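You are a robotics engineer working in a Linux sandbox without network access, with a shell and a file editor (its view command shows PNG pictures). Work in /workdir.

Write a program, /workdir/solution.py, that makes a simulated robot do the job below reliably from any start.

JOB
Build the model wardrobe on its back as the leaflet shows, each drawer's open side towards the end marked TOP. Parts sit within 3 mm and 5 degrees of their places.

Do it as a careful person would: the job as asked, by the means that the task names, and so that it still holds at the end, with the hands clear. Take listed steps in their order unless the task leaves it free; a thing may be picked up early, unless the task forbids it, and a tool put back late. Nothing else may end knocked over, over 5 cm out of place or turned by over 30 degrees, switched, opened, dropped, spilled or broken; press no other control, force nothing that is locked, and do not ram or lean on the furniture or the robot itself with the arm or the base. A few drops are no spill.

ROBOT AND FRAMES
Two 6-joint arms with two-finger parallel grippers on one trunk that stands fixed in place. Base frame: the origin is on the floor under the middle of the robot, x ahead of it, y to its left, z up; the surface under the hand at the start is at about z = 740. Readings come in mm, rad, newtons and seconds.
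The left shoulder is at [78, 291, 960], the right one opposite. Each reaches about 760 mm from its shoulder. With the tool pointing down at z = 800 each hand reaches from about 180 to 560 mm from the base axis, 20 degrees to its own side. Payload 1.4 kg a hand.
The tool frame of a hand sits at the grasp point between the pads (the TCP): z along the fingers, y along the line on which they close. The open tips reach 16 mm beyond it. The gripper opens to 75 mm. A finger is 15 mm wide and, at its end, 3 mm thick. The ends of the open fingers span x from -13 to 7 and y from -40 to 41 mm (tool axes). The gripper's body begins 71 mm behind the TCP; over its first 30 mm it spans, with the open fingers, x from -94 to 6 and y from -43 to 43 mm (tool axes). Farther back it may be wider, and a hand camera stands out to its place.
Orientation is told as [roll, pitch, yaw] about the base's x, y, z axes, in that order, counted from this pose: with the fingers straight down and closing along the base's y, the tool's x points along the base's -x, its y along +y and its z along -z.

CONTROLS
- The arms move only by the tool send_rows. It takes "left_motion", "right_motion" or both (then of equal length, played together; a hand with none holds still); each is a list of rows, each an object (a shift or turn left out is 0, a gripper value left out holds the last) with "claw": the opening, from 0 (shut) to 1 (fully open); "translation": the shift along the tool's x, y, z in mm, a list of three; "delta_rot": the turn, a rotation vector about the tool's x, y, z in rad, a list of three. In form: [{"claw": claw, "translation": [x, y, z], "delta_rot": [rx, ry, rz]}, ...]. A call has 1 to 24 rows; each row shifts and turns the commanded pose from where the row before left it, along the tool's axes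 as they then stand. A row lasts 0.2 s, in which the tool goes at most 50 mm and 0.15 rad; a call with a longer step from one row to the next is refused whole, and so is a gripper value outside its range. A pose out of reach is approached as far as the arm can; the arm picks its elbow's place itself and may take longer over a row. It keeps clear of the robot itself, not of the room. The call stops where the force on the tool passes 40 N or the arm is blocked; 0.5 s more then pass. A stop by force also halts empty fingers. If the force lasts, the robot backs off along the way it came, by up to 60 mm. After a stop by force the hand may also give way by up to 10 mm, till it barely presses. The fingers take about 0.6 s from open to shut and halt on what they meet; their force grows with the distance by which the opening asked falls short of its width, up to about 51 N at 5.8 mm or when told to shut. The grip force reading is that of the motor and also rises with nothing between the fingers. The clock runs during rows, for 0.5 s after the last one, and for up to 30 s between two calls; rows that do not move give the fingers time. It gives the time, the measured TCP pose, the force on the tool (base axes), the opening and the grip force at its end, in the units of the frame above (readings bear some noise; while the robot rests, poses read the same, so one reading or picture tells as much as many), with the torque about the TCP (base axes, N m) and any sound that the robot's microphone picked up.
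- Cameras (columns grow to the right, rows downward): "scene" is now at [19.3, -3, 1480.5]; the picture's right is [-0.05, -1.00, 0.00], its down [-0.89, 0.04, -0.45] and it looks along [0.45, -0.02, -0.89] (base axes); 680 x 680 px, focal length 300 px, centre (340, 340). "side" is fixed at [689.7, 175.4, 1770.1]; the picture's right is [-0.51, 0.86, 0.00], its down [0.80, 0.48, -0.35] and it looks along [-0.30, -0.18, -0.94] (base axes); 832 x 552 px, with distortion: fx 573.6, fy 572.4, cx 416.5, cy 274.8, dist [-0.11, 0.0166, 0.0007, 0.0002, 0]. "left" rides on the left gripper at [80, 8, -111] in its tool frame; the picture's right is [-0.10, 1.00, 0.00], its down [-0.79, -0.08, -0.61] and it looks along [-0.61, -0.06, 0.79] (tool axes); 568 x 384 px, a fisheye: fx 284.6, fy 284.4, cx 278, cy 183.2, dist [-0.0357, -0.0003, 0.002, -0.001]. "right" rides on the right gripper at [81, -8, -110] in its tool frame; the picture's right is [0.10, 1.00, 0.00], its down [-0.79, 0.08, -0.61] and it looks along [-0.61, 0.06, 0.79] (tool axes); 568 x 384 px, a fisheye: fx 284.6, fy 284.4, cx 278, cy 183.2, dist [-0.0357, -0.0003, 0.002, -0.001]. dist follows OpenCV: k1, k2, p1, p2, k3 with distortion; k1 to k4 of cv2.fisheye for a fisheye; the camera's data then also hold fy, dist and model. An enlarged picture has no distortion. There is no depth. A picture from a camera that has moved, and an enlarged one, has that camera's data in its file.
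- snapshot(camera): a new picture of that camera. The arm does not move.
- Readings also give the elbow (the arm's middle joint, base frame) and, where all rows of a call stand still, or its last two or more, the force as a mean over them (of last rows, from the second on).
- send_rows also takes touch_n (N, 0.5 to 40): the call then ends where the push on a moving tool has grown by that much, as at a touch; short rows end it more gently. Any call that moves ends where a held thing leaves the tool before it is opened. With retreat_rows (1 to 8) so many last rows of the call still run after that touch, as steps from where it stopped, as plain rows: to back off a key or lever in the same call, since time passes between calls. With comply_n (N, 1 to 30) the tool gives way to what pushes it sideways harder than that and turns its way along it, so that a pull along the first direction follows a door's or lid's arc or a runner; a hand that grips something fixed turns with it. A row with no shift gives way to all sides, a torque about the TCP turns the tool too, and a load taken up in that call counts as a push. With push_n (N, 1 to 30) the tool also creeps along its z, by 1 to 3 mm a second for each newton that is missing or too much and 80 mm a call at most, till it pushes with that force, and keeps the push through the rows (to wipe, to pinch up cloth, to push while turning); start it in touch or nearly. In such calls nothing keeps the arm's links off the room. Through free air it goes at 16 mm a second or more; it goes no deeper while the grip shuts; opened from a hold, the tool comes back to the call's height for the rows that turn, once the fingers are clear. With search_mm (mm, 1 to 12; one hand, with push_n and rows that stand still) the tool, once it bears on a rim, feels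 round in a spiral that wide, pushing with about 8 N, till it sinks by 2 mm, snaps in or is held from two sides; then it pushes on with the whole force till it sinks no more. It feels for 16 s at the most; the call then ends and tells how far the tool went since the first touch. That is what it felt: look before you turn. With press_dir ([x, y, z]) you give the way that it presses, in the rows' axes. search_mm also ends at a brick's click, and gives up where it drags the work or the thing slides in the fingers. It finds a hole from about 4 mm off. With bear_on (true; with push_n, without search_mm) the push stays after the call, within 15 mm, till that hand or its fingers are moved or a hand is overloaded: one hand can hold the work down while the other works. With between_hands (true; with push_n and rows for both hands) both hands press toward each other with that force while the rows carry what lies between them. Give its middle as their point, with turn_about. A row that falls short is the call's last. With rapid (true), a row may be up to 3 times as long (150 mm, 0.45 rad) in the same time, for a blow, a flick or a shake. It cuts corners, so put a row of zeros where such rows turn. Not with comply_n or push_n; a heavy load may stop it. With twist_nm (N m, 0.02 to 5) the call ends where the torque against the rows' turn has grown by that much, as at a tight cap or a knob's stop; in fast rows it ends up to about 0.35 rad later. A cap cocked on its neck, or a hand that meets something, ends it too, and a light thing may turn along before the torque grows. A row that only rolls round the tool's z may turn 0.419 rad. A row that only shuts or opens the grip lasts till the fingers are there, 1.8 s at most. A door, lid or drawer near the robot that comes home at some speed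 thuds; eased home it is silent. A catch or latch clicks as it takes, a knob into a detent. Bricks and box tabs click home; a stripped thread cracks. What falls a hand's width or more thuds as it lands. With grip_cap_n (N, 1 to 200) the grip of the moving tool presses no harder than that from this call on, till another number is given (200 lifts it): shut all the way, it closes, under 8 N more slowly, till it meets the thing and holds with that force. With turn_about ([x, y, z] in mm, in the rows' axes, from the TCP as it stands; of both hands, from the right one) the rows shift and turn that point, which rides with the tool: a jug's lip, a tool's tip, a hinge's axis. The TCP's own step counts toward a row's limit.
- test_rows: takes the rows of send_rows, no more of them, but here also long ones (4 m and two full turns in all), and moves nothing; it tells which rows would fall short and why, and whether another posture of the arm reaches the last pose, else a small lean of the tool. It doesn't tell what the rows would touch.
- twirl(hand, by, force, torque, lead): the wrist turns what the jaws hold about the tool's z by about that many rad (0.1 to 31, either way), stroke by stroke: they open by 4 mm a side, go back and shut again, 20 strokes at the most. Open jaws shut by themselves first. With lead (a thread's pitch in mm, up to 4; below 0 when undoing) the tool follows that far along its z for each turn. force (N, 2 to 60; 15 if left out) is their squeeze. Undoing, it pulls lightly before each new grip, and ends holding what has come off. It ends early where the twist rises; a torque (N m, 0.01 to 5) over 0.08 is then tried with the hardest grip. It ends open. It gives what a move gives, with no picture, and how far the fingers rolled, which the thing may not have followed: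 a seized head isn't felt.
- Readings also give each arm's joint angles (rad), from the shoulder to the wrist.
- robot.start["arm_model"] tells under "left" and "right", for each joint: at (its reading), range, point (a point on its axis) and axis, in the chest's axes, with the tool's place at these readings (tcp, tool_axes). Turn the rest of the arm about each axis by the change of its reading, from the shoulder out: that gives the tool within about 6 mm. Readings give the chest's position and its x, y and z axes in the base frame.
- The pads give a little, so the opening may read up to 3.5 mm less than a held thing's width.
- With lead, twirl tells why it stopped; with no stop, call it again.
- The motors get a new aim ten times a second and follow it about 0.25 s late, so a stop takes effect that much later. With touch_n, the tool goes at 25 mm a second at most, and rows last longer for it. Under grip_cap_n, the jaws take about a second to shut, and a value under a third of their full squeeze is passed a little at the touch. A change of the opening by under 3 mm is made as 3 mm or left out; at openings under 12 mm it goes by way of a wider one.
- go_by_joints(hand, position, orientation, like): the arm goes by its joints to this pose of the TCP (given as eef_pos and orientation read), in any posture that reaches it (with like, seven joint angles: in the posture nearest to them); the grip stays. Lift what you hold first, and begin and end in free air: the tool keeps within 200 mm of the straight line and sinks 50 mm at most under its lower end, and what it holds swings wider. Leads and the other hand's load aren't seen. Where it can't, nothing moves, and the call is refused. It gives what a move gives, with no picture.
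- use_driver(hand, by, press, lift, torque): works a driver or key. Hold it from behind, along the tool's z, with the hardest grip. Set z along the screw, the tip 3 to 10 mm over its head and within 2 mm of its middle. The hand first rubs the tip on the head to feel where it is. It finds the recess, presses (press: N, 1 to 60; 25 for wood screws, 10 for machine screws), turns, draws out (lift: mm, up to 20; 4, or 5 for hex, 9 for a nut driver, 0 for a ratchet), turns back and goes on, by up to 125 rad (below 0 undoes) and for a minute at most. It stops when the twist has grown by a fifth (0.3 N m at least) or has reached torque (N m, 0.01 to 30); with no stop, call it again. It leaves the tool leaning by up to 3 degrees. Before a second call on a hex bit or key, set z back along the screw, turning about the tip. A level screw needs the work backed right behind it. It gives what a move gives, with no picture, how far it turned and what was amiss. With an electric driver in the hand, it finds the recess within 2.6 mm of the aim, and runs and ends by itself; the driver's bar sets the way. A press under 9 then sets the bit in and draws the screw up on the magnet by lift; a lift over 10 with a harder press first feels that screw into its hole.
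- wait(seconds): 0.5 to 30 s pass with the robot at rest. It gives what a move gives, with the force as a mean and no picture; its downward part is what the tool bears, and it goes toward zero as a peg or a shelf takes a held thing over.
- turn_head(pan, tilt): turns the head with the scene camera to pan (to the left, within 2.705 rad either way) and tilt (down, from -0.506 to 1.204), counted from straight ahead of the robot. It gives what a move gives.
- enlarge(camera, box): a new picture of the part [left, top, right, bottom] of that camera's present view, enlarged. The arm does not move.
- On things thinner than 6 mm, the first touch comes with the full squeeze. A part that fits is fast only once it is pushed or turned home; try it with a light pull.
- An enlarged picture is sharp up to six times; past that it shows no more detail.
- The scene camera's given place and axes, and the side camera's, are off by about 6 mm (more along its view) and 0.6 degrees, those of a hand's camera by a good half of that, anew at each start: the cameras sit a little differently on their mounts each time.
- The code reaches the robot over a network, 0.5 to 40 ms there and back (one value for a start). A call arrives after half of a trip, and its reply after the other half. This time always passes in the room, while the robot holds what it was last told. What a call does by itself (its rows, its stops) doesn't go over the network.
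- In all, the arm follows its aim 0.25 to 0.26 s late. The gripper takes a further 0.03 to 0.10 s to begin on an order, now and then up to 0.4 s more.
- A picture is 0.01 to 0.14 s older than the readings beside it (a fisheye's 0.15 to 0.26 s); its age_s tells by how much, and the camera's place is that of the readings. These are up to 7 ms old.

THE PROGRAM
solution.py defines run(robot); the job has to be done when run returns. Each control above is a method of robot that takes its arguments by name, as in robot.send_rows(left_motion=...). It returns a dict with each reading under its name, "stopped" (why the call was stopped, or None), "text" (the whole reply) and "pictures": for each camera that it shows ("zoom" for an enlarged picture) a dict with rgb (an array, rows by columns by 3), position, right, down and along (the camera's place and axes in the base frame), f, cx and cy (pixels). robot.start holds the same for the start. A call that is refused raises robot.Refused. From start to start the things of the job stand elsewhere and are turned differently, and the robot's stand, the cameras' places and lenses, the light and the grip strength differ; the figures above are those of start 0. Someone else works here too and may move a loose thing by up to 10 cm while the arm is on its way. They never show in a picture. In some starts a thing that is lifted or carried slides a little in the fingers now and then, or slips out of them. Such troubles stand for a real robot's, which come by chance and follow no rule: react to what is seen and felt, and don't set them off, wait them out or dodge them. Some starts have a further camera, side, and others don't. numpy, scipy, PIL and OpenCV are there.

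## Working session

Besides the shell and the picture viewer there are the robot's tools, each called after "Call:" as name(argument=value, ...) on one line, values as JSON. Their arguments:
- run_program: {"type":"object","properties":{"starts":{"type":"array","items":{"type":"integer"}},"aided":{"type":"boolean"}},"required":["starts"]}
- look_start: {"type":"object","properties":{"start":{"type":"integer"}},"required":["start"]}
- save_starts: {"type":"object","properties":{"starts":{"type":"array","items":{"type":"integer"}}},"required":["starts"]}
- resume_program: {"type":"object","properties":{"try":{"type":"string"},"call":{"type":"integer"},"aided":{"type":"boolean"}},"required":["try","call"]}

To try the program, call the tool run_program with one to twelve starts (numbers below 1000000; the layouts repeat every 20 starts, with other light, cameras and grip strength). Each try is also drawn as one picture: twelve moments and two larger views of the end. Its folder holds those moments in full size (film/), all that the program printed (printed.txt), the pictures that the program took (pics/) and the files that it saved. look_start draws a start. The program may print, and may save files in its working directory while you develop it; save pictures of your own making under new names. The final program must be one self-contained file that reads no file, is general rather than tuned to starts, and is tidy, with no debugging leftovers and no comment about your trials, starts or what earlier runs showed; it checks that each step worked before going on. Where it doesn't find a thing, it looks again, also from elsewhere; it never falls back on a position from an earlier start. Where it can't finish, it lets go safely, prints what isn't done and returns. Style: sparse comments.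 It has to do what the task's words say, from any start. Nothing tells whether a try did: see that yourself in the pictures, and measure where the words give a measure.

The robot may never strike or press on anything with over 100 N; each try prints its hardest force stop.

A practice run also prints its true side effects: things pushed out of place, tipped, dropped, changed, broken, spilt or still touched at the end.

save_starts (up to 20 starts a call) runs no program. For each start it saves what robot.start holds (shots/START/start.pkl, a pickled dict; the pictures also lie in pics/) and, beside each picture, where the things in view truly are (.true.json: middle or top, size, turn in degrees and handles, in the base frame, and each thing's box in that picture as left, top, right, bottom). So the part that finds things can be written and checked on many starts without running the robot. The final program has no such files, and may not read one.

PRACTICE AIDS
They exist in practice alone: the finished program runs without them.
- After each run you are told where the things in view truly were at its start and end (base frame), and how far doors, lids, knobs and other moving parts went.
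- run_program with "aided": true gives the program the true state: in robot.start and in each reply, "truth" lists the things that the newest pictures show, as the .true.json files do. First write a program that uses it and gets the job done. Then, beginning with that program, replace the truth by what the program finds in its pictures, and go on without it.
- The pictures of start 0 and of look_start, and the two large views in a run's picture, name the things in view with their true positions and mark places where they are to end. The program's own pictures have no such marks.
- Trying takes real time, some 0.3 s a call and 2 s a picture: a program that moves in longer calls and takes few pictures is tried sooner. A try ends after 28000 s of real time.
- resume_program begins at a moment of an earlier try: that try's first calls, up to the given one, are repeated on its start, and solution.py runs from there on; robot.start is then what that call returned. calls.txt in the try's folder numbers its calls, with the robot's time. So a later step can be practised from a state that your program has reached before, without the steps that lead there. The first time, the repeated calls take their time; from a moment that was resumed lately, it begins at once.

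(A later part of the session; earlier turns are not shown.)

```bash
cd /workdir && cat src/g_plan.py
```

```text
# ---------------------------------------------------------------- grips and routes

CRUISE = TABLE + 106
WIDE, NARROW, TIGHT = 19, 11, 8
Grip = collections.namedtuple("Grip", "arm tool width cost")


def opening(width, slack):
    return round(min(width + slack, OPEN))


def slack_for(part):
    return TIGHT if part.freedom is FALLEN else WIDE


def leaned(tip, width, cost, leans):
    """Holds that have the fingertips at the frame tip, close along its y and come from its z."""
    found = []
    for turn, lean in itertools.product((0, np.pi), leans):
        tool = pose(r=(0, 0, turn)) @ pose(r=(0, lean * DEG, 0)) @ DOWN
        ends = apply(tool, [(-4.5, 0, 16), (7, 0, 16), (-1, 0, 9)])
        tool[:3, 3] = -np.r_[ends[2, :2], ends[:2, 2].min()]
        found.append((tip @ tool, width, cost + (lean / 14) ** 2))
    return found


@functools.cache
def holds(name):
    """Tool poses in a part's frame by which it can be put in, each with the width gripped and a cost."""
    length, width, height = np.diff(SHAPES[name].hull, axis=0)[0]
    if name == "drawer":
        ways = [(flat(0, 0, height - 11.5, turn * ACROSS), 31.8 if turn else 7.5, 3.0 * turn) for turn in (0, 1)]
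    elif name == "door":
        ways = [(flat(0, -14.65, height - 13), 7.5, 0.0)]
    else:
        tip = -3 if name == "rail" else height - (28 if name in WALLS else 20)
        ways = [(flat(u, 0, tip), width, abs(u) / 18) for u in (0, -10, 10, -25, 25, -45, 45) if abs(u) < length / 2 - 14]
    return [hold for way in ways for hold in leaned(*way, range(-60, 61, 10))]


@functools.cache
def spare_holds(name):
    """Holds from every side, for a part that has fallen."""
    (middle, half), axes, found = block(name), np.eye(3), []
    for run, shut, way in itertools.permutations(range(3)):
        if half[shut] < 35 and (name, shut) != ("drawer", 1):
            depths = (18, 10) if half[way] > 9 else (2 * half[way] - 0.8, 2 * half[way] - 2)
            places = np.unique(np.linspace(-1, 1, 9) * max(half[run] - 10, 0))
            for sign, u, k in itertools.product((-1, 1), places, (0, 1)):
                tip = pose(middle + u * axes[run] + sign * (half[way] - depths[k]) * axes[way])
                tip[:3, :3] = np.c_[np.cross(axes[shut], sign * axes[way]), axes[shut], sign * axes[way]]
                found += leaned(tip, 2 * half[shut], 1.5 * k + abs(u) / 25, range(-40, 41, 20))
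    return found


def stance(part, tool):
    """How the part lies on level ground with the tool on top."""
    under = np.argmax(np.abs(tool[:3, 2]) * [1, 1, 1.9])
    down = np.eye(3)[under] * np.sign(tool[under, 2])
    T = pose(r=np.cross(UP, down) * ACROSS + [np.pi * (down[2] > 0), 0, 0])
    return shifted(T, -UP * apply(T, part.shape.hull)[:, 2].min())


def lifted(tool, lowest):
    """The tool raised until what lies lowest below it is at cruising height."""
    return shifted(tool, UP * max(CRUISE - lowest, 0))


def strain(arm, *tools, least=0.1):
    """A cost for coming near the joints' limits."""
    room = min(arm.linkage.room(T) for T in tools)
    return np.inf if room < least else 12 * max(0.35 - room, 0)


def strain_at(grip, where, tilted=None, least=0.1):
    tool = where @ grip.tool
    return strain(grip.arm, tool, lifted(tool if tilted is None else tilted @ grip.tool, where[2, 3]), least=least)


def sweep(arm, A, B, early=0.0):
    """Poses from A to B that swing the wrist round the shoulder and turn the tool about the vertical."""
    link = arm.linkage
    a, b = link.angles(A), link.angles(B)
    D = B[:3, :3] @ A[:3, :3].T
    guess = b[0] + b[5] - a[0] - a[5]
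    turn = guess + wrap(np.arctan2(D[1, 0] - D[0, 1], D[0, 0] + D[1, 1]) - guess)
    ends = [apply(T, link.wrist) - link.base for T in (A, B)]
    polar = np.array([(np.hypot(x, y), np.arctan2(y, x), z) for x, y, z in ends])
    count = int(max(np.linalg.norm(ends[1] - ends[0]) / 28, abs(turn) / 0.09, np.linalg.norm(rotvec(D)) / 0.09)) + 2
    path = []
    for s in ease(count):
        t = s + early * s * (1 - s)
        T = flat(0, 0, 0, turn * t) @ blend(A, flat(0, 0, 0, -turn) @ B, t)
        radius, swing, z = polar[0] + s * (polar[1] - polar[0])
        T[:3, 3] = link.base + [radius * np.cos(swing), radius * np.sin(swing), z] - T[:3, :3] @ link.wrist
        path.append(T)
    return path


class Planner:
    def __init__(self, bench):
        self.bench = bench

    def room_for(self, grip, part, where, slack):
        """How clear the open hand is of everything when it holds the part at where."""
        points, margins = hand_skin(opening(grip.width, slack))
        points = apply(where @ grip.tool, points)
        ghost = Frame(where, shape=part.shape)
        free = clearance(points, margins, self.bench.obstacles(part), 6)
        return min(free, 4 + clearance(points, margins - 3, [ghost]), (points[:, 2] - margins).min() - TABLE + 4)

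    def grips(self, part, places, slack, among=None):
        """The grips that work at one of the places, cheapest first, each with its best place."""
        among = among or [Grip(arm, *hold) for arm in self.bench.arms for hold in holds(part.name)]
        rated = [(grip.cost + strain_at(grip, *where), k, j) for k, grip in enumerate(among) for j, where in enumerate(places)]
        found = []
        for cost, k, j in sorted(r for r in rated if r[0] < np.inf):
            grip = among[k]
            if sum(g.arm is grip.arm and g.tool[:3, 1] @ grip.tool[:3, 1] > 0.9 for g, _ in found) < 8:
                room = self.room_for(grip, part, places[j][0], slack)
                if room > 1:
                    found.append((grip._replace(cost=cost + (6 - room) / 2), places[j][0]))
        return sorted(found, key=lambda f: f[0].cost)

    def goals(self, part, place):
        """The poses in which the part may end, each with the pose in which it is tilted to go in."""
        back, dip = self.bench.back.world, np.sign(place[1, 3] - DIVIDER_Y) * (part.name in BETWEEN) * 15 / part.length
        ways = [place] + [place @ flat(0, 0, 0, np.pi)] * (part.name in REVERSIBLE)
        return [(back @ way, back @ moved(way, np.array([0, 0, 0, dip, 0, 0]))) for way in ways]

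    def goal_for(self, part, place, grip):
        """The pose in which the part can best end in the grip that it is in, if there is one."""
        rated = [(strain_at(grip, *goal, least=0.04), self.room_for(grip, part, goal[0], NARROW), goal[0])
                 for goal in self.goals(part, place)]
        fitting = [(cost - room / 2, goal) for cost, room, goal in rated if cost < np.inf and room > -2]
        return min(fitting, key=lambda f: f[0], default=(0, None))[1]

    def direct(self, part, place):
        """The cheapest grip that takes the part from where it is to its place."""
        goals, best = self.goals(part, place), None
        every = [Grip(arm, *hold) for arm in self.bench.arms for hold in holds(part.name)]
        rated = [(g.cost + strain_at(g, part.world) + strain_at(g, *goal), k, j)
                 for k, g in enumerate(every) for j, goal in enumerate(goals)]
        for cost, k, j in sorted(rated):
            if cost >= (best.cost if best else np.inf):
                break
            grip = every[k]
            room = min(self.room_for(grip, part, part.world, slack_for(part)),
                       self.room_for(grip, part, goals[j][0], NARROW))
            if room > 1 and (best is None or cost + (6 - room) / 2 < best.cost):
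                best = grip._replace(cost=cost + (6 - room) / 2)
        return best

    def rests(self, part, lying):
        """Sets of spots where the part might stand while the grip on it is changed: the back panel, then the table."""
        back, yaws = self.bench.back.world, np.arange(0, 360, 15) * DEG
        if part.name in WALLS and lying[2, 2] > 0.5:
            spots = [flat(x, y, DECK, a) for x in (-40, 0, 40) for y in (-40, 10, 50) for a in yaws]
            feet = [apply(T, [(s * part.length / 2, 0, 0) for s in (-0.6, 0.6)]) for T in spots]
            yield [back @ T for T, ends in zip(spots, feet)
                   if np.abs(ends[:, :2]).max() < 98 and np.abs(ends[:, 1] - DIVIDER_Y).min() > 12]
        spots = [flat(x, y, TABLE, a) @ lying for x in (255, 295, 380, 460) for y in range(-470, 471, 45) for a in yaws[::2]]
        yield [T for T in spots if np.abs(apply(T, part.shape.hull)[:, 0] - 380).max() < 175]

    def via_rest(self, part, place, firsts):
        """The cheapest of the first grips with a spot from which a second grip reaches the place."""
        seconds = firsts if place is None else [g for g, _ in self.grips(part, self.goals(part, place), NARROW)]
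        firsts, seconds, shell, best = few(firsts), few(seconds), skin([part.shape.hull], 12), None
        if not firsts or not seconds:
            return None
        for spots in self.rests(part, np.eye(4) if place is not None else stance(part, firsts[0].tool)):
            options = []
            for spot in spots:
                pair = [min((g.cost + strain_at(g, spot), k) for k, g in enumerate(gs)) for gs in (firsts, seconds)]
                options.append((pair[0][0] + pair[1][0], firsts[pair[0][1]], seconds[pair[1][1]], spot))
            for cost, first, second, spot in sorted(options, key=lambda o: o[0]):
                if cost >= (best[0] if best else np.inf):
                    break
                others = self.bench.obstacles(part, *[self.bench.back] * int(apply(spot, shell)[:, 2].min() > TABLE + 5))
                space = clearance(apply(spot, shell), np.zeros(len(shell)), others, 30)
                if space > 10 and min(self.room_for(g, part, spot, WIDE) for g in (first, second)) > 3:
                    cost += (30 - space) / 10
                    best = min(best or (np.inf,), (cost, first, spot), key=lambda o: o[0])
            if best:
                return best

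    def resting_spot(self, part, place, grip):
        plan = place is not None and upright(grip) and self.via_rest(part, place, [grip]) or self.via_rest(part, None, [grip])
        if not plan:
            raise Trouble(f"there is no room to set the {part.name} down")
        return plan[2]

    def meetings(self, part, first, second):
        """Poses in mid-air in which the two hands, each on its own side, hold the part from above."""
        level = Rotation.align_vectors([-UP], [first.tool[:3, 2] + second.tool[:3, 2] + 1e-3])[0].as_rotvec()
        shell = np.concatenate([skin([part.shape.hull], 99)] + [apply(g.tool, skin(WRIST, 99)) for g in (first, second)])
        wrists = [apply(g.tool, g.arm.linkage.wrist) * (1 if g.arm.side == "left" else -1) for g in (first, second)]
        for tilt, yaw in itertools.product((0, -20, -40, 20), range(0, 360, 15)):
            T = pose(r=(0, tilt * DEG, 0)) @ flat(0, 0, 0, yaw * DEG) @ pose(r=level)
            T[:3, 3] = -apply(T, (first.tool + second.tool)[:3, 3] / 2) * [1, 1, 0] + UP * (CRUISE + 15 - apply(T, shell)[:, 2].min())
            if T[1, :3] @ sum(wrists) > 110:
                yield from (shifted(T, (x, y, 0)) for x in (300, 370) for y in (0, -90, 90))

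    def hand_over(self, part, place, grip):
        """The cheapest way to pass the part to the other hand, as the cost, that hand's grip and the part's pose."""
        other, goals = next(a for a in self.bench.arms if a is not grip.arm), self.goals(part, place)
        offers = [Grip(other, *hold) for hold in holds(part.name)]
        offers = [g._replace(cost=g.cost + min(6, *[strain_at(g, *goal) for goal in goals])) for g in offers]
        giver = [Frame(grip.tool, shape=hand_shape(opening(grip.width, slack))) for slack in (0, NARROW)]
        best = None
        for offer in sorted(offers, key=lambda g: g.cost):
            if best and offer.cost >= best[0]:
                break
            points, margins = hand_skin(opening(offer.width, WIDE))
            points = apply(offer.tool, points)
            if clearance(points, margins, giver) > 4 and clearance(points, margins, [Frame(np.eye(4), shape=part.shape)]) > -3:
                for where in self.meetings(part, grip, offer):
                    tools = where @ offer.tool, shifted(where @ offer.tool, 65 * where[:3, 2])
                    cost = offer.cost + strain(other, *tools) + strain(grip.arm, where @ grip.tool, where @ grip.tool @ pose((0, 0, -60)))
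                    if cost < (best[0] if best else np.inf):
                        best = cost, offer, where
        return best

    def spare_grips(self, part):
        """All grips from above with which an arm reaches a fallen part."""
        spare = [Grip(arm, *hold) for arm in self.bench.arms for hold in spare_holds(part.name) + holds(part.name)]
        spare = [g._replace(cost=g.cost + strain_at(g, part.world)) for g in spare if (part.world @ g.tool)[2, 2] < -0.45]
        return [g for g in spare if g.cost < np.inf]

    def rescue(self, part, place):
        """A grip on a fallen part with which it can be stood up or passed to the other hand, or else moved into the open."""
        rooms = [(g, self.room_for(g, part, part.world, slack_for(part))) for g in self.spare_grips(part)]
        best = None
        for grip in sorted((g._replace(cost=g.cost + 6 - room) for g, room in rooms if room > -1), key=lambda g: g.cost)[:40]:
            if best and grip.cost + 3 >= best.cost:
                break
            plan = self.via_rest(part, None, [grip._replace(cost=0)]) if upright(grip) else self.hand_over(part, place, grip._replace(cost=0))
            cost = grip.cost + (plan[0] if plan else 30)
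            if not best or cost < best.cost:
                best = grip._replace(cost=cost)
        return best

    def pusher(self, part, shell, way, far):
        """An arm and a first pose for shut fingers that push a part this far along the x of the frame way."""
        line = apply(inv(way), shell)
        points, margins = hand_skin(0)
        others, options = self.bench.obstacles(part), []
        for aside, behind, turn in itertools.product((0, -12, 12), (9, 14), np.arange(0, 180, 30) * DEG):
            band = line[np.abs(line[:, 1] - aside) < 7]
            for x, _, z in [band[band[:, 0] < band[:, 0].min() + 4].min(0)] if len(band) else []:
                for tool, _, cost in leaned(way @ flat(x - behind, aside, z + 1.5, turn), 0, abs(aside) / 2, (-30, -15, 0, 15, 30)):
                    options.append((cost, tool, shifted(tool, way[:3, 0] * (far + behind - 5))))
        for _, first, last in sorted(options, key=lambda o: o[0]):
            for arm in self.bench.arms:
                if strain(arm, first, last, lifted(first, shell[:, 2].min()), least=0.06) < np.inf:
                    if clearance(apply(first, points), margins, others + [part], 1) > -0.5 and all(
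                            clearance(apply(blend(first, last, s), points), margins, others, 1) > -1 for s in (1, 0.7, 0.4, 0.2)):
                        return arm, first, (last - first)[:3, 3]

    def shove(self, part):
        """A push that takes a fallen part to where it can be gripped, as the arm, its first pose and its shift."""
        shell, others = apply(part.world, skin([part.shape.hull], 5)), self.bench.obstacles(part)
        grips = self.spare_grips(part)
        grips, options = grips[::len(grips) // 25 + 1], []
        for yaw in np.arange(0, 360, 20) * DEG:
            way = flat(*shell.mean(0), yaw)
            for far in range(10, 91, 10):
                swept = shell + way[:3, 0] * far + 2 * UP
                if clearance(swept, np.zeros(len(swept)), others, 1) <= 0 or swept[:, 0].min() < min(shell[:, 0].min(), 200):
                    break
                if far % 20:
                    where = shifted(part.world, way[:3, 0] * far)
                    options.append((far / 40 - max((self.room_for(g, part, where, WIDE) for g in grips), default=0), far, way))
        for _, far, way in sorted(options, key=lambda o: o[0])[:20]:
            if found := self.pusher(part, shell, way, far):
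                return found
        raise Trouble(f"no hand can take the {part.name} where it is")

    def first_grip(self, part, place):
        direct = self.direct(part, place)
        if direct and direct.cost < 9:
            return direct
        staged = self.via_rest(part, place, [g for g, _ in self.grips(part, [[part.world]], slack_for(part))])
        if staged and (not direct or staged[0] + 5 < direct.cost):
            return staged[1]._replace(cost=staged[0] + 5)
        return direct or self.rescue(part, place)

    def route(self, arm, goal):
        """A path up, across and down that keeps the hand and its load clear."""
        start, part = arm.hand.local, arm.held
        points, margins = hand_skin(round(arm.gap))
        if part:
            shell = apply(part.local, skin([part.shape.hull], 15))
            points, margins = np.r_[points, shell], np.r_[margins, np.full(len(shell), 9.0)]
        others, best = self.bench.obstacles(part) + self.bench.limbs(arm), None
        first, last = [lifted(T, apply(T, points)[:, 2].min()) for T in (start, goal)]
        for over, up, early in itertools.product((0, 70, 140), (0, 70), (0, -1, 1)):
            A, B = shifted(first, UP * up), shifted(last, UP * over)
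            across = sweep(arm, A, B, early) + straight(B, last) * (over > 0)
            reach = min(arm.linkage.room(T) for T in [A] + across) - min(arm.linkage.room(start), 0)
            free = min(clearance(apply(T, points), margins, others, 3) for T in across[:-1])
            worth = min(free, 100 * reach + 5)
            if best is None or worth > best[0]:
                best = worth, free, [start] + straight(start, A) + across + straight(last, goal)
            if worth >= 3:
                break
        if best[1] < -6:
            raise Trouble("there is no clear way for the hand")
        return best[2]


def upright(grip):
    """Whether the part can be stood up in this grip."""
    return grip.tool[2, 2] < -0.45 and abs(grip.tool[2, 1]) < 0.3


def few(grips):
    """The three cheapest grips of each hand and way round."""
    kept = []
    for grip in grips:
        if sum(g.arm is grip.arm and g.tool[:3, 1] @ grip.tool[:3, 1] > 0.9 for g in kept) < 3:
            kept.append(grip)
    return kept
```

```bash
cd /workdir && sed -n 1,340p src/h_job.py
```

```text
# ---------------------------------------------------------------- handling parts

ANY = np.inf
NEAR_EDGE = 226.0


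class Handler:
    """Moves the arms about, and picks parts up and sets them down."""

    def __init__(self, bench):
        self.bench, self.planner = bench, Planner(bench)

    def park(self, *but):
        """Take the arms out of the way and out of the head's view, an empty hand first; a load stays low over the table."""
        for arm in sorted(self.bench.arms, key=lambda a: a.held is not None):
            if not arm.parked and arm not in but:
                side = 1 if arm.side == "left" else -1
                spot = flat(250, 540 * side - 20, 1000) @ DOWN
                if arm.held:
                    spot = flat(390, 350 * side - 20, 0) @ DOWN
                    spot = lifted(spot, apply(spot @ arm.held.local, arm.held.shape.hull)[:, 2].min() - 10)
                arm.follow(self.planner.route(arm, spot))
                arm.parked = True

    def travel(self, arm, goal, gap=None, helper=None):
        self.park(arm, helper)
        arm.parked = False
        if gap is not None and abs(gap - arm.gap) > 2:
            arm.grip(gap)
        arm.follow(self.planner.route(arm, goal))

    def rise(self, arm, pace=8.0):
        """Go straight up until the hand and its load are above the build's height."""
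        lowest = apply(arm.hand.local, hand_skin(round(arm.gap))[0])[:, 2].min()
        if arm.held:
            lowest = min(lowest, arm.held.corners()[:, 2].min())
        if lowest < CRUISE - 8:
            with contextlib.suppress(OutOfReach):
                arm.line(within_reach(arm, shifted(arm.hand.local, UP * (CRUISE - 5 - lowest)), -0.15), pace)

    def look_at_build(self, arm, suspects=(), learn=False):
        return self.bench.observe(arm, self.bench.build_corners(), suspects, learn)

    def look_at(self, arm, part, suspects=(), learn=False):
        return self.bench.observe(arm, part.corners(), suspects, learn)

    def warm_up(self, arm):
        """Calibrate the hand and its camera over the back panel, unless that is done."""
        x, y = self.bench.back.world[:2, 3]
        side = 1 if arm.side == "left" else -1
        for dy, z, yaw in ((60, 170, 0), (30, 130, -50), (90, 140, 25)):
            if not arm.warm and (len(arm.drift.marks) < 3 or not arm.calibrated):
                self.travel(arm, within_reach(arm, flat(min(x, 390), y + side * dy, TABLE + z, side * yaw * DEG) @ DOWN), OPEN)
                if not arm.calibrated:
                    self.bench.calibrate(arm)
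                self.look_at_build(arm, learn=True)
        arm.warm = True

    def draw_near(self):
        """Pinch the back panel's near rim and pull the panel within easy reach."""
        bench, back, arm = self.bench, self.bench.back, self.bench.arms[0]
        between_racks = np.mean([p.world[1, 3] for p in bench.parts if p.name.endswith("rack")])
        for _ in range(4):
            quarter = round(-heading(back.world) / ACROSS)
            inner, outer = (SIDE_Y + GROOVE, back.width / 2) if quarter % 2 else (END_X + GROOVE, back.length / 2)
            pull = np.r_[np.array([NEAR_EDGE + outer, between_racks]) - back.world[:2, 3], 0]
            dev.log("pull", pull, heading(back.world) / DEG)  # dev
            if pull[0] > -20:
                return
            hold = flat(0, 0, 0, quarter * ACROSS) @ flat(-(inner + outer) / 2, 0, BED + 17, -ACROSS) @ DOWN
            self.travel(arm, shifted(back.world @ hold, UP * 40), outer - inner + 6)
            for height in (12, 10, 0):
                self.look_at_build(arm, learn=True)
                arm.line(shifted(back.world @ hold, UP * height), 6)
                arm.trim(shifted(back.world @ hold, UP * height), np.diag(1 / sigma(1, 1.5)), rounds=4)
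            arm.grip(0)
            dev.log("rim", arm.gap)  # dev
            start = arm.hand.local
            with contextlib.suppress(OutOfReach):
                for lead in (0, 14, 28):
                    left = pull - (arm.hand.local - start)[:3, 3] * [1, 1, 0]
                    if arm.gap > outer - inner - 4 and np.linalg.norm(left) > 8:
                        arm.slide(shifted(start, pull + lead * unit(left)), 5)
                        dev.log("pulled", arm.force, offset(start, arm.hand.local), offset(arm.read, arm.command))  # dev
            back.local = shifted(back.local, (arm.hand.local - start)[:3, 3] * [1, 1, 0])
            arm.relax()
            arm.grip(outer - inner + 6)
            arm.line(shifted(arm.hand.local, UP * 45))
            if not bench.find_build():
                raise Trouble("the back panel didn't follow the hand")

    def close_in(self, part, grip, way, above):
        """Bring the open fingers round a part, coming from the direction way, and shut them."""
        arm, planned, part.over_place = grip.arm, part.world, False
        for k, height in enumerate((above, 0, 0, 0, 0)):
            fit = self.look_at(arm, part, [part] * (k == 0), learn=k == 0)
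            miss = offset(arm.hand.local, part.world @ grip.tool)
            dev.log("pick", part.name, height, fit.support(part), miss * [1, 1, 1, 57, 57, 57])  # dev
            if k < 2 and part.tumbled and part.name not in BETWEEN and self.bench.turn_over(fit.views, part)[1]:
                raise Trouble(f"the {part.name} lies another way round")
            if fit.support(part)[0] < 0.5 or np.linalg.norm(offset(planned, part.world)[:3]) > 20:
                raise Trouble(f"the {part.name} is not where it was")
            if np.abs(miss / sigma(1.6, 1)).max() < (3 if k == 4 else 1):
                break
            if k == 4:
                raise Trouble(f"the fingers don't get round the {part.name}")
            where = shifted(part.world @ grip.tool, way * height)
            if k < 2:
                arm.line(where, 8)
            arm.trim(where, np.diag(1 / sigma((1, 1, 1.3) if k or part.tumbled else 2.5, 0.8)))
        arm.relax()
        arm.grip(0)
        dev.log("gripped", arm.gap)  # dev
        if not grip.width - 4.5 < arm.gap < grip.width + 2:
            raise Trouble(f"the fingers missed the {part.name}")

    def pick(self, part, grip, giver=None):
        arm, tool = grip.arm, part.world @ grip.tool
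        gap = opening(grip.width, slack_for(part))
        way = part.world[:3, 2] if giver else unit(UP - tool[:3, 1] * tool[2, 1])
        above = min(((part.corners() - tool[:3, 3]) @ way).max(), 30) + 24
        self.travel(arm, shifted(tool, way * (above + 27)), gap, giver)
        try:
            self.close_in(part, grip, way, above)
        except Trouble:
            arm.grip(gap)
            arm.line(shifted(arm.hand.local, way * max(above - (arm.hand.local - tool)[:3, 3] @ way, 1)), 6, free=False)
            raise
        held = centred(inv(arm.hand.local) @ part.world, grip.tool)
        part.rest(arm.hand, gripped(held), held)
        arm.held, arm.held_width = part, grip.width
        if giver:
            giver.held = None
            giver.grip(opening(giver.held_width, NARROW))
            giver.line(giver.hand.local @ pose((0, 0, -60)), 6, free=False)
            self.park(arm)
        else:
            arm.line(shifted(arm.hand.local, way * 20), 5, free=False)
            self.rise(arm, 12)
        fit = self.look_at(arm, part, [part], learn=True)
        dev.log("lifted", fit.support(part), twist(part.local @ grip.tool) * [1, 1, 1, 57, 57, 57])  # dev
        if fit.support(part)[0] < 0.5:
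            raise Trouble(f"the {part.name} is not seen in the hand")

    def pass_on(self, giver, grip, where):
        part = giver.held
        self.warm_up(grip.arm)
        self.travel(giver, where @ inv(part.local))
        self.look_at(giver, part, [part], learn=True)
        self.pick(part, grip, giver)

    def let_go(self, arm):
        arm.relax()
        arm.held.rest(None, SEATED)
        arm.held = None
        arm.grip(opening(arm.held_width, NARROW))

    def set_down(self, arm, spot):
        part = arm.held
        self.travel(arm, shifted(spot, UP * 25) @ inv(part.local))
        with contextlib.suppress(Trouble):
            self.look_at(arm, part, [part], learn=True)
        for height in (4, -1.5, -2.5, -3.5, -4.5):
            where = shifted(spot, UP * height) @ inv(part.local)
            arm.line(where, 4, free=height > 0)
            if height > 0:
                arm.trim(where, np.diag(1 / sigma((4, 4, 1.5), (0.5, 0.5, 3))))
            with contextlib.suppress(Trouble):
                self.look_at(arm, part)
            miss = offset(spot, part.world)
            dev.log("set down", height, miss * [1, 1, 1, 57, 57, 57])  # dev
            if miss[2] < 0.9 and np.abs(miss[3:5]).max() < 1.5 * DEG:
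                break
        self.let_go(arm)
        part.rest(None, LYING if spot[2, 2] > 0.5 else FALLEN, moved(spot, miss * [1, 1, 0, 0, 0, 1]))
        self.rise(arm)

    def push_out(self, part):
        """Push a fallen part that no hand can grip into the open; it then has to be found anew."""
        arm, first, shift = self.planner.shove(part)
        dev.log("SHOVE", arm.side, first[:3, 3], shift)  # dev
        hold = inv(part.world) @ first
        self.warm_up(arm)
        self.travel(arm, shifted(first, UP * 50), 0)
        for height in (14, -0.5):
            self.look_at(arm, part, learn=height > 0)
            first = shifted(part.world @ hold, UP * height)
            arm.line(first, 5)
            arm.trim(first, np.diag(1 / sigma(1.3, 1.5)))
        self.bench.lose(part)
        arm.line(shifted(first, shift), 3, free=False)
        arm.line(shifted(arm.hand.local, 10 * UP - 5 * unit(shift)), 3)
        self.rise(arm)

    def check_facing(self, arm):
        """Show a broad side of the drawer in the hand to the head, to see which side is open."""
        part = arm.held
        for x, skew in ((360, 0), (400, 25), (400, -25)):
            shows = [flat(x, -130, CRUISE, (turn + skew) * DEG) @ inv(part.local) for turn in (90, -90)]
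            self.travel(arm, within_reach(arm, max(shows, key=arm.linkage.room)))
            part.facing_seen = self.bench.tell_facing(self.look_at(arm, part, [part], learn=True).views, part)
            if part.facing_seen:
                return
        raise Trouble("the drawer's open side doesn't show")


def present_grip(arm):
    return Grip(arm, inv(arm.held.local), arm.held_width, 0.0)


def centred(held, tool):
    """A part's pose in the hand once the shut fingers have squared it up between them."""
    miss = twist(held @ tool) * [1, 0, 1, 0, 1, 0]
    return pose(miss[:3], miss[3:]) @ inv(tool)


# ---------------------------------------------------------------- putting a part in

class Insertion:
    """A held part on its way into its opening, one end first.

    Lengths count from that end of the opening toward the other, and heights from the opening's edge.
    A goal is the inset of the first end and the heights of both.
    """

    def __init__(self, handler, arm, place, end):
        self.handler, self.arm, self.back = handler, arm, handler.bench.back
        self.part = part = arm.held
        self.place, self.length = place, part.length
        self.corner = flat(end * part.length / 2, 0, 0, np.pi * (end > 0))
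        self.depth = (DECK if part.name in SIDES else RIM) - place[2, 3]
        self.mouth = shifted(place, UP * self.depth) @ self.corner
        self.walls = [self.wall_at(x) for x in (0, part.length)]
        self.firm = self.walls[0] is None or self.walls[0].name not in SIDES
        self.aside, self.roll, self.slotted = np.zeros(2), 0.0, False

    def wall_at(self, x):
        for wall in self.handler.bench.parts:
            if wall.place is not None and wall.name in WALLS and self.part.name not in SIDES:
                if box_distance(apply(inv(wall.place) @ self.mouth, [(x, 0, -1)]), wall.shape.hull[None]) < 1.5:
                    return wall

    def strays(self):
        """How far each end of the opening lies from its drawn place."""
        out = np.zeros((2, 3))
        for k, wall in enumerate(self.walls):
            if wall:
                point = (k * self.length, 0, 0)
                out[k] = apply(inv(self.mouth) @ wall.local @ inv(wall.place) @ self.mouth, point) - point
        return out * [1, self.part.name not in HANDLES, 0]

    def tips(self):
        return apply(self.part.world @ self.corner, [(0, 0, 0), (self.length, 0, 0)])

    def ends(self):
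        """Where the two lower ends of the part are, each from its end of the opening."""
        return apply(inv(self.back.world @ self.mouth), self.tips()) - [(0, 0, 0), (self.length, 0, 0)] - self.strays()

    def inset(self):
        return self.ends()[0, 0] + self.strays()[0, 0]

    def tool(self, inset, first, second, sway=0.0):
        a, b = self.strays()[:, 1] + self.aside + sway
        turn = pose(r=(0, 0, (b - a) / self.length)) @ pose(r=(0, np.arcsin((first - second) / self.length), 0))
        where = pose((inset, a, first)) @ turn @ pose(r=(self.roll, 0, 0))
        return self.back.world @ self.mouth @ where @ inv(self.part.local @ self.corner)

    def awkwardness(self):
        tool = self.tool(5, 20, 33)
        return 100 * (not self.firm) + min(strain(self.arm, tool), 50) + np.arccos(-tool[2, 2])

    def weights(self, along, sideways, height=1.8):
        """Scales for the tool's errors, from tolerances at the part's two ends."""
        axes, levers = (self.back.world @ self.mouth)[:3, :3].T, self.tips() - self.arm.hand.local[:3, 3]
        rows = [(0, 0, along), (0, 1, sideways[0]), (1, 1, sideways[1]), (0, 2, height), (1, 2, height)]
        return np.array([np.r_[axes[a], np.cross(levers[k], axes[a])] / within for k, a, within in rows]
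                        + [np.r_[0, 0, 0, axes[0]] / (0.8 * DEG)])

    def look(self, *what):
        self.handler.look_at_build(self.arm)
        ends = self.ends()
        dev.log(*what, ends.ravel(), self.strays()[:, :2].ravel(), self.arm.force)  # dev
        for wall in self.walls:
            if wall and wall.name in SIDES and abs(wall.error()[3]) > 6 * DEG:
                raise Trouble(f"the {wall.name} leans")
        if self.slotted and ends[0, 0] > (2.2 if abs(ends[0, 1]) > 1.2 else 5):
            raise Trouble(f"the {self.part.name} has come out of its slot")
        return ends

    def press(self, goal, pace, sway=0.0):
        """Go to a goal while the first end bears on the end of the opening."""
        along = (self.back.world @ self.mouth)[:3, 0]
        self.arm.line(self.tool(*goal, sway), pace, free=False, ahead=along * min(goal[0] - self.inset(), 0))

    def line_up(self, goal, sideways, touching=False, sway=0.0):
        """Bring the part to a goal, with its ends in line within these tolerances."""
        self.press(goal, 3, sway) if touching else self.arm.line(self.tool(*goal, sway), 3)
        along = 1.3 if not touching else 3.5 if self.firm else 2.0
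        for attempt in range(4):
            self.arm.trim(self.tool(*goal, sway), self.weights(along, sideways), free=not touching)
            ends = self.look("line up", goal)
            if ((np.abs(ends[:, 1] - self.aside - sway) < np.multiply(sideways, 1.3) + 0.1 * attempt).all()
                    and (touching or abs(self.inset() - goal[0]) < 2) and np.abs(ends[:, 2] - goal[1:]).max() < 3):
                break

    def work_in(self, goal, watch, passed):
        """Keep pressing toward a goal and feel from side to side with the watched ends; tells whether the part has passed."""
        sway = np.zeros(2)
        for reach in (2, 4, 6.5):
            if passed(self.ends()):
                break
            off = (self.ends()[:, 1] - self.aside)[watch]
            sway[watch] = -np.sign(off + 0.25 * np.sign(sway[watch])) * (np.minimum(np.abs(off), 2) + reach)
            self.arm.slide(self.tool(*goal, sway), 0.5)
            self.look("work in", goal, sway)
        return passed(self.ends())

    def gate(self, before, beyond, watch, passed, within=0.4):
        """Take the watched ends past an edge; while the second end is watched, the first is in touch."""
        touching = 1 in watch
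        sideways = [within if k in watch else ANY if touching else 1.5 for k in (0, 1)]
        drift = np.zeros(2)
        for _ in range(4):
            self.line_up(before, sideways, touching, -drift)
            if not passed(start := self.ends()):
                self.press(beyond, 2, -drift)
                drift[watch] = np.clip(0.8 * (self.look("work in", beyond, -drift) - start)[watch, 1], -2, 2)
            if self.work_in(beyond, watch, passed):
                return
            if touching and self.ends()[0, 2] > -0.5 and self.inset() < -2:
                break
        raise Trouble(f"the {self.part.name} doesn't go in")

    def lower(self, inset, height):
        self.press((inset, height, height), 4)
        return self.look("down", height)

    def bottom_out(self, inset):
```

```bash
cd /workdir && sed -n 340,700p src/h_job.py
```

```text
    def bottom_out(self, inset):
        """Take the part down; one that goes between walls may slide the last of the way by itself."""
        walled = self.part.name in BETWEEN
        if not walled:
            self.lower(inset, -self.depth / 2)
        ends = self.lower(inset, 0.5 - self.depth)
        for attempt in range(4):
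            if ends[:, 2].max() < (8 if walled else 2.5) - self.depth:
                break
            sway = -np.sign(ends[:, 1]) * 1.5 * attempt
            self.arm.slide(self.tool(inset, *[-self.depth - 1 - attempt] * 2, sway), 1)
            ends = self.look("bottom", sway)
        if ends[:, 2].max() > 14 - self.depth:
            raise Trouble(f"the {self.part.name} sticks")

    def hover(self):
        self.handler.travel(self.arm, self.tool(6, 22, 35))
        self.handler.look_at_build(self.arm, [self.part], learn=True)
        dev.log("hover", self.ends().ravel())  # dev

    def into_groove(self):
        self.hover()
        self.gate((2.5, 3, 10), (2.5, -4.5, 6), [0], lambda e: e[0, 2] < -1.5)
        self.gate((-2, -3, 4), (-2.5, -7, -7), [1], lambda e: e[:, 2].max() < -3.5)

    def find_slot(self):
        """Wipe the first end along its wall, askew, till its leading corner catches on the slot's side; ease off to let it in."""
        skew = np.array([0, 8 * DEG * self.length])
        way = max((-1, 1), key=lambda s: min(self.arm.linkage.room(self.tool(6, h, h + 15, s * skew)) for h in (-6, 22)))
        self.aside = way * (skew - 4)
        self.hover()
        self.line_up((7, 6, 21), (2.5, 5))
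        for attempt in range(4):
            self.line_up((7, -6, 9), (2, 5))
            self.arm.line(self.tool(2.5 - 0.5 * attempt, -6, 9), 2, free=False)
            caught = 0
            for again, (inset, sweep) in enumerate(((-0.5, 10), (-2.5, 13)) if self.firm else ((0.5, 7.5), (-0.5, 9.5))):
                self.arm.slide(self.tool(inset, -6, 9, way * sweep), 1)
                self.arm.slide(self.tool(inset - (2 if self.firm else 0.5), -6, 9, way * (5 if self.firm else 4)), 1)
                x, y, z = self.look("wipe", way, inset)[0]
                caught = caught + 1 if abs(y) < 0.8 else 0
                if x + z * 15 / self.length < (1.3, 2.1, 3.6)[caught * again] and abs(y) < 2.2 and z < -1.5:
                    self.aside = np.zeros(2)
                    return
                if y * way > 2:
                    break
        raise Trouble(f"the {self.part.name} doesn't find its slot")

    def into_slots(self):
        self.find_slot()
        inset, self.slotted = -2.0 if self.firm else -1.3, self.firm
        self.gate((inset, -6, 5), (inset, -8, -5), [1], lambda e: e[:, 2].max() < -1.5, 0.4 if self.firm else 0.7)
        self.bottom_out(-1.5) if self.firm else self.between_sides()

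    def centre(self, height):
        for _ in range(3):
            if abs(self.inset()) > 0.8:
                self.arm.trim(self.tool(0, height, height), self.weights(0.5, (1.5, 1.5), 3), free=False)
                self.look("centre")
        return self.ends()

    def between_sides(self):
        """Sway an end that is not in its slot till the loose side falls onto it; then go down without levering a side over."""
        self.lower(0, -16)
        for attempt in range(6):
            ends = self.centre(-16)
            out = ends[:, 0] * [1, -1] > 1.8
            if not out.any():
                break
            if attempt == 5:
                raise Trouble(f"the {self.part.name} doesn't find its slot")
            self.arm.slide(self.tool(0, -16, -16, -np.sign(ends[:, 1]) * out * (1.5 + 0.5 * attempt)), 0.4)
            self.look("sway", out)
        for height in (-30, -44):
            self.lower(0, height)
            self.centre(height)
        self.arm.slide(self.tool(0, -54, -54), 3)
        if self.look("down", -54)[:, 2].max() > -45:
            raise Trouble(f"the {self.part.name} sticks")

    def into_bay(self):
        self.hover()
        self.gate((5, 4, 15), (5, -5, 6), [0], lambda e: e[0, 2] < -1.5, 0.8)
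        self.gate((-2, -5, 5), (-2, -6, -4), [1], lambda e: e[:, 2].max() < -1.5, 0.8)
        self.gate((-1.5, -5, -3), (-1.5, -18, -15), [0, 1], lambda e: e[:, 2].max() < -11, 0.5)
        self.bottom_out(-1.5)

    def onto_shelves(self):
        """Dip the door's edge in, slide it toward the divider till it touches, and lay the door down."""
        inward = -np.sign(self.mouth[1, 1])
        self.aside, self.roll = np.full(2, -3.5 * inward), -12 * DEG * inward
        self.hover()
        self.gate((6, 10, 20), (6, -1, 12), [0], lambda e: e[0, 2] < 2.5, 1.2)
        self.gate((-2, 0, 10), (-2, -1, -1), [1], lambda e: e[:, 2].max() < 2, 1.2)
        self.aside, tilted = np.zeros(2), self.roll
        for attempt in range(4):
            self.roll = tilted
            self.arm.line(self.tool(0, -1.5, -1.5, -2 * inward), 2, free=False)
            self.arm.slide(self.tool(0, -2.5, -2.5, (4 + attempt) * inward), 1)
            ends = self.look("door")
            if np.abs(ends[:, 0]).max() > 2.5:
                break
            if (ends[:, 1] * inward).min() > -0.3 - 0.2 * attempt and self.lay_flat(inward):
                return
        raise Trouble("the door doesn't go down")

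    def lay_flat(self, inward):
        """Roll the door level with its edge kept down, and draw an end that rides on the rim off it; tells whether it is in."""
        self.roll, low = 0.0, -1.5 - self.depth
        push = (self.back.world @ self.mouth)[:3, :3] @ (0, 1.5 * inward, -3)
        self.arm.line(self.tool(0, low, low, 1.5 * inward), 2, free=False, ahead=push)
        for attempt in range(3):
            (_, y, first), (_, _, second) = self.look("door down")
            if apply(inv(self.back.world @ self.mouth), self.part.corners()[::2])[:, 2].max() < -3:
                return True
            if attempt < 2:
                along, aside = np.clip((first - second) / 4, -1, 1), -np.clip(y / 1.5, -1, 1)
                self.arm.slide(self.tool(along * (2 + 3 * attempt), low + 2, low + 2, aside * (1 + 3 * attempt)), 1)
        return False

    def carry_out(self):
        self.part.over_place = True
        ways = {"drawer": self.into_bay, "door": self.onto_shelves} | dict.fromkeys(SIDES, self.into_groove)
        ways.get(self.part.name, self.into_slots)()
        self.handler.let_go(self.arm)
        self.part.settle_in(self.back, self.place)
        self.settle()
        self.handler.rise(self.arm)

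    def settle(self):
        """See the part seated; rock a wall between the parted fingers until it has dropped into its groove."""
        arm, part = self.arm, self.part
        middle = arm.hand.local
        for attempt in range(4):
            fit = self.handler.look_at_build(arm, [part])
            dev.log("settle", part.name, fit.support(part), part.error() * [1, 1, 1, 57, 57, 57])  # dev
            if part.seated() or part.name in SIDES or part.name not in WALLS:
                return
            middle = moved(middle, np.r_[middle[:3, 1] * apply(inv(middle), part.corners())[:, 1].mean(), 0, 0, 0])
            reach = (arm.gap - arm.held_width) / 2 + 2.5 + attempt
            for aside in (reach, -reach, 0):
                arm.line(middle @ pose((0, aside, 0)), 1.5, free=False)


# ---------------------------------------------------------------- the job

class Job(Handler):
    def __init__(self, bench):
        super().__init__(bench)
        self.target, self.upset, self.ready = None, False, False
        self.setbacks = collections.Counter()

    def open_steps(self):
        done = {p.step for p in self.bench.parts if p.place is not None}
        return [k for k in range(len(STEPS)) if k not in done]

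    def prepare(self):
        bench = self.bench
        self.park()
        bench.face_table()
        for name in ("left rack", "right rack", "back"):
            self.seek(name)
        self.warm_up(bench.arms[0])
        self.draw_near()
        self.inspect()
        self.ready = True

    def lookouts(self):
        """Sets of pictures of the table: the head's first, then each hand's from several places."""
        self.park()
        yield self.bench.tiles()
        for arm, side in zip(self.bench.arms, (1, -1)):
            for x, y in ((300, 330), (470, 200), (380, 480), (380, 30)):
                if not arm.held:
                    self.travel(arm, within_reach(arm, flat(x, side * y, TABLE + 230) @ DOWN), OPEN)
                    yield [arm.view(wide=True)]

    def seek(self, name):
        """Look for a kind of thing until one that is not yet built in is known."""
        lookouts = self.lookouts()
        while not any(p.name == name and p.place is None for p in self.bench.parts):
            views = next(lookouts, None)
            if views is None:
                raise Trouble(f"no {name} is to be seen")
            self.bench.take_stock(views)

    def retrieve(self, part):
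        """Find where a dropped part has landed, from the head and then from close by."""
        bench = self.bench
        rummage = bench.rummage(part)
        guess = rummage.spot([rummage.after], TABLE, 1)[0]
        top = bench.overhead(apply(guess, rummage.corners + 20 * np.sign(rummage.corners)))
        bench.missing.remove(part)
        bench.parts.append(part)
        part.tumbled = True
        arms = sorted((a for a in bench.arms if not a.held), key=lambda a: abs(a.linkage.base[1] - guess[1, 3]))
        for arm, turn in list(itertools.product(arms, (50, -40)))[:4 if abs(guess[1, 3]) < 200 else 2]:
            bench.lay(part, guess)
            yaw = np.arctan2(*(guess[:3, 3] - arm.linkage.base)[1::-1]) - np.sign(arm.linkage.base[1]) * turn * DEG
            spot = flat(max(guess[0, 3], 250), guess[1, 3], max(guess[2, 3], TABLE + 40) + 125, yaw)
            with contextlib.suppress(Trouble):
                self.warm_up(arm)
                self.travel(arm, within_reach(arm, spot @ DOWN), OPEN)
                self.look_at(arm, part, learn=True)
                views = [top, arm.view(wide=True)]
                if bench.identify(views, part, rummage.spot(views, TABLE, 4)):
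                    part.not_at = []
                    return
        part.not_at = [] if len(part.not_at) > 1 else part.not_at + [Frame(guess @ pose(-block(part.name)[0]), shape=part.shape)]
        bench.lose(part)
        raise Trouble(f"the dropped {part.name} is not to be made out")

    def fetch(self, step):
        name, place = STEPS[step]
        self.seek(name)
        free = [p for p in self.bench.parts if p.name == name and p.place is None]
        in_the_way = [p for p in free if self.bench.over_build(p)]
        plans = [(p, self.planner.first_grip(p, place)) for p in [p for p in in_the_way if p.step == step] or in_the_way or free]
        if not any(grip for _, grip in plans):
            self.target = plans[0][0]
            self.target.step = step
            self.push_out(self.target)
            raise Trouble(f"the {name} had to be pushed into the open")
        self.target, grip = min((plan for plan in plans if plan[1]), key=lambda plan: plan[1].cost)
        dev.log("PLAN", name, grip.arm.side, grip.cost, grip.tool[:3, 3], grip.tool[:3, 2], grip.tool[:3, 1])  # dev
        self.target.step = step
        self.warm_up(grip.arm)
        self.pick(self.target, grip)
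        return grip.arm

    def advance(self):
        """Put the next part in, or get a better grip on it."""
        bench, planner = self.bench, self.planner
        arm = next((a for a in bench.arms if a.held), None) or self.fetch(self.open_steps()[0])
        part, place = arm.held, STEPS[arm.held.step][1]
        if part.name == "drawer" and not part.facing_seen and upright(present_grip(arm)):
            self.check_facing(arm)
        grip = present_grip(arm)
        if upright(grip) and (goal := planner.goal_for(part, place, grip)) is not None:
            place = inv(bench.back.world) @ goal
            min((Insertion(self, arm, place, end) for end in (-1, 1)), key=Insertion.awkwardness).carry_out()
            self.inspect()
        elif not upright(grip) and (plan := planner.hand_over(part, place, grip)):
            dev.log("PASS", plan[0], twist(plan[1].tool), twist(plan[2]))  # dev
            self.pass_on(arm, *plan[1:])
        else:
            self.set_down(arm, planner.resting_spot(part, place, grip))

    def inspect(self):
        """Check all that is built; stand leaning sides up, and mark what is out of its place as still to do."""
        bench = self.bench
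        for _ in range(4):
            self.park()
            placed = bench.check_build(self.target)
            leaning = [p for p in placed if p.name in SIDES and abs(p.error()[3]) > 2 * DEG]
            if not leaning:
                break
            self.straighten(max(leaning, key=lambda p: abs(p.error()[3])))
        for part in [p for p in placed if not p.seated(1 if p is self.target or p.name == "door" else 1.8)]:
            dev.log("UNSEATED", part.name, twist(inv(STEPS[part.step][1]) @ part.local) * [1, 1, 1, 57, 57, 57])  # dev
            # A wall that bears other parts stays in; what went in last may be wedging it.
            culprit = self.target if any(part.bears(p) for p in placed) else part
            if culprit.place is not None and not any(culprit.bears(p) for p in placed):
                culprit.rest(bench.back, SEATED)
                self.setbacks[culprit.step] += 1
        for part in bench.dropped():
            raise Trouble(f"the {part.name} is gone from its place")
        bench.remember()

    def straighten(self, side):
        """Push a leaning side upright with the shut fingers."""
        way = np.sign(side.error()[3])

        def beside(hold, angle, gap, height):
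            top = apply(leaning(angle), (0, 0, side.height))[1]
            return self.bench.back.world @ side.place @ pose((0, top - way * (THICK / 2 + 4.5 + gap), side.height + height)) @ hold

        holds = [pose((x, 0, 0), (0, 0, turn)) @ pose(r=(0, lean * DEG, 0)) @ DOWN @ pose((0, 0, -16))
                 for x in (-30, 0, 30) for turn in (0, np.pi) for lean in (-15, 0, 15)]
        arm, hold = max(itertools.product([a for a in self.bench.arms if not a.held], holds),
                        key=lambda o: o[0].linkage.room(beside(o[1], 0, 0, 25)))
        self.warm_up(arm)
        self.travel(arm, beside(hold, side.error()[3], 5, 25), 0)
        for height in (7, -8):
            self.look_at_build(arm, [side], learn=height > 0)
            arm.line(beside(hold, side.error()[3], 5, height), 5)
            arm.trim(beside(hold, side.error()[3], 5, height), np.diag(1 / sigma(2, 2)))
        for angle in (1, 0, -1):
            arm.line(beside(hold, angle * way * DEG, 0, -8), 2, free=False)
            self.look_at_build(arm, [side])
            dev.log("straighten", side.error() * [1, 1, 1, 57, 57, 57], arm.force)  # dev
            if side.error()[3] * way < 1.2 * DEG:
                break
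        arm.line(beside(hold, 0, 4, -8), 4)
        self.rise(arm)

    def free_hand(self, arm):
        """After trouble: find out what the hand holds, and take it up and out of the work."""
        arm.relax()
        if part := arm.held:
            arm.grip(0)
            if not arm.grasps():
                arm.held = None
                self.bench.lose(part)
        elif 1.5 < arm.gap < OPEN and arm.shut:
            arm.grip(min(arm.gap + 10, OPEN))
        self.rise(arm, 5)

    def recover(self):
        bench = self.bench
        for arm in bench.arms:
            self.free_hand(arm)
        self.park()
        if bench.back and not bench.find_build():
            raise Trouble("the back panel is not to be seen")
        if self.target in bench.parts and self.target.place is None and not any(a.held for a in bench.arms):
            bench.confirm(self.target)
        if bench.missing:
            bench.take_stock(bench.tiles())
        for part in bench.dropped():
            self.park()
            self.retrieve(part)
        if self.ready:
            if not any(p.step is not None for p in bench.parts):
                self.draw_near()
            self.inspect()
        self.upset = False

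    def build(self):
        while steps := self.open_steps() or self.upset * [len(STEPS)]:
            if self.setbacks[steps[0]] > 9:
                return
            dev.checkpoint(self, (steps[0], self.upset))  # dev
            try:
                self.recover() if self.upset else self.advance() if self.ready else self.prepare()
                self.setbacks[steps[0]] += 0.2
            except SETBACKS as trouble:
                dev.log("TROUBLE", trouble, "" if isinstance(trouble, Trouble) else __import__("traceback").format_exc())  # dev
                print(f"Setback: {trouble}.")
                self.setbacks[steps[0]] += 1
                self.upset = True

    def finish(self):
        """Leave both hands empty and clear of the work, and say what is not done."""
        for arm in self.bench.arms:
            try:
                self.free_hand(arm)
                if part := arm.held:
                    self.set_down(arm, self.planner.resting_spot(part, None, present_grip(arm)))
                self.park()
            except SETBACKS as trouble:
                print(f"The {arm.side} hand is not clear: {trouble}.")
        undone = [STEPS[k][0] for k in self.open_steps()]
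        undone += [f"{p.name} (out of place)" for p in self.bench.parts if p.place is not None and not p.seated(1.5)]
        print("Not done: " + ", ".join(undone) + "." if undone else "The wardrobe is built.")


def run(robot):
    job = Job(Bench(robot))
    job.build()
    job.finish()
```

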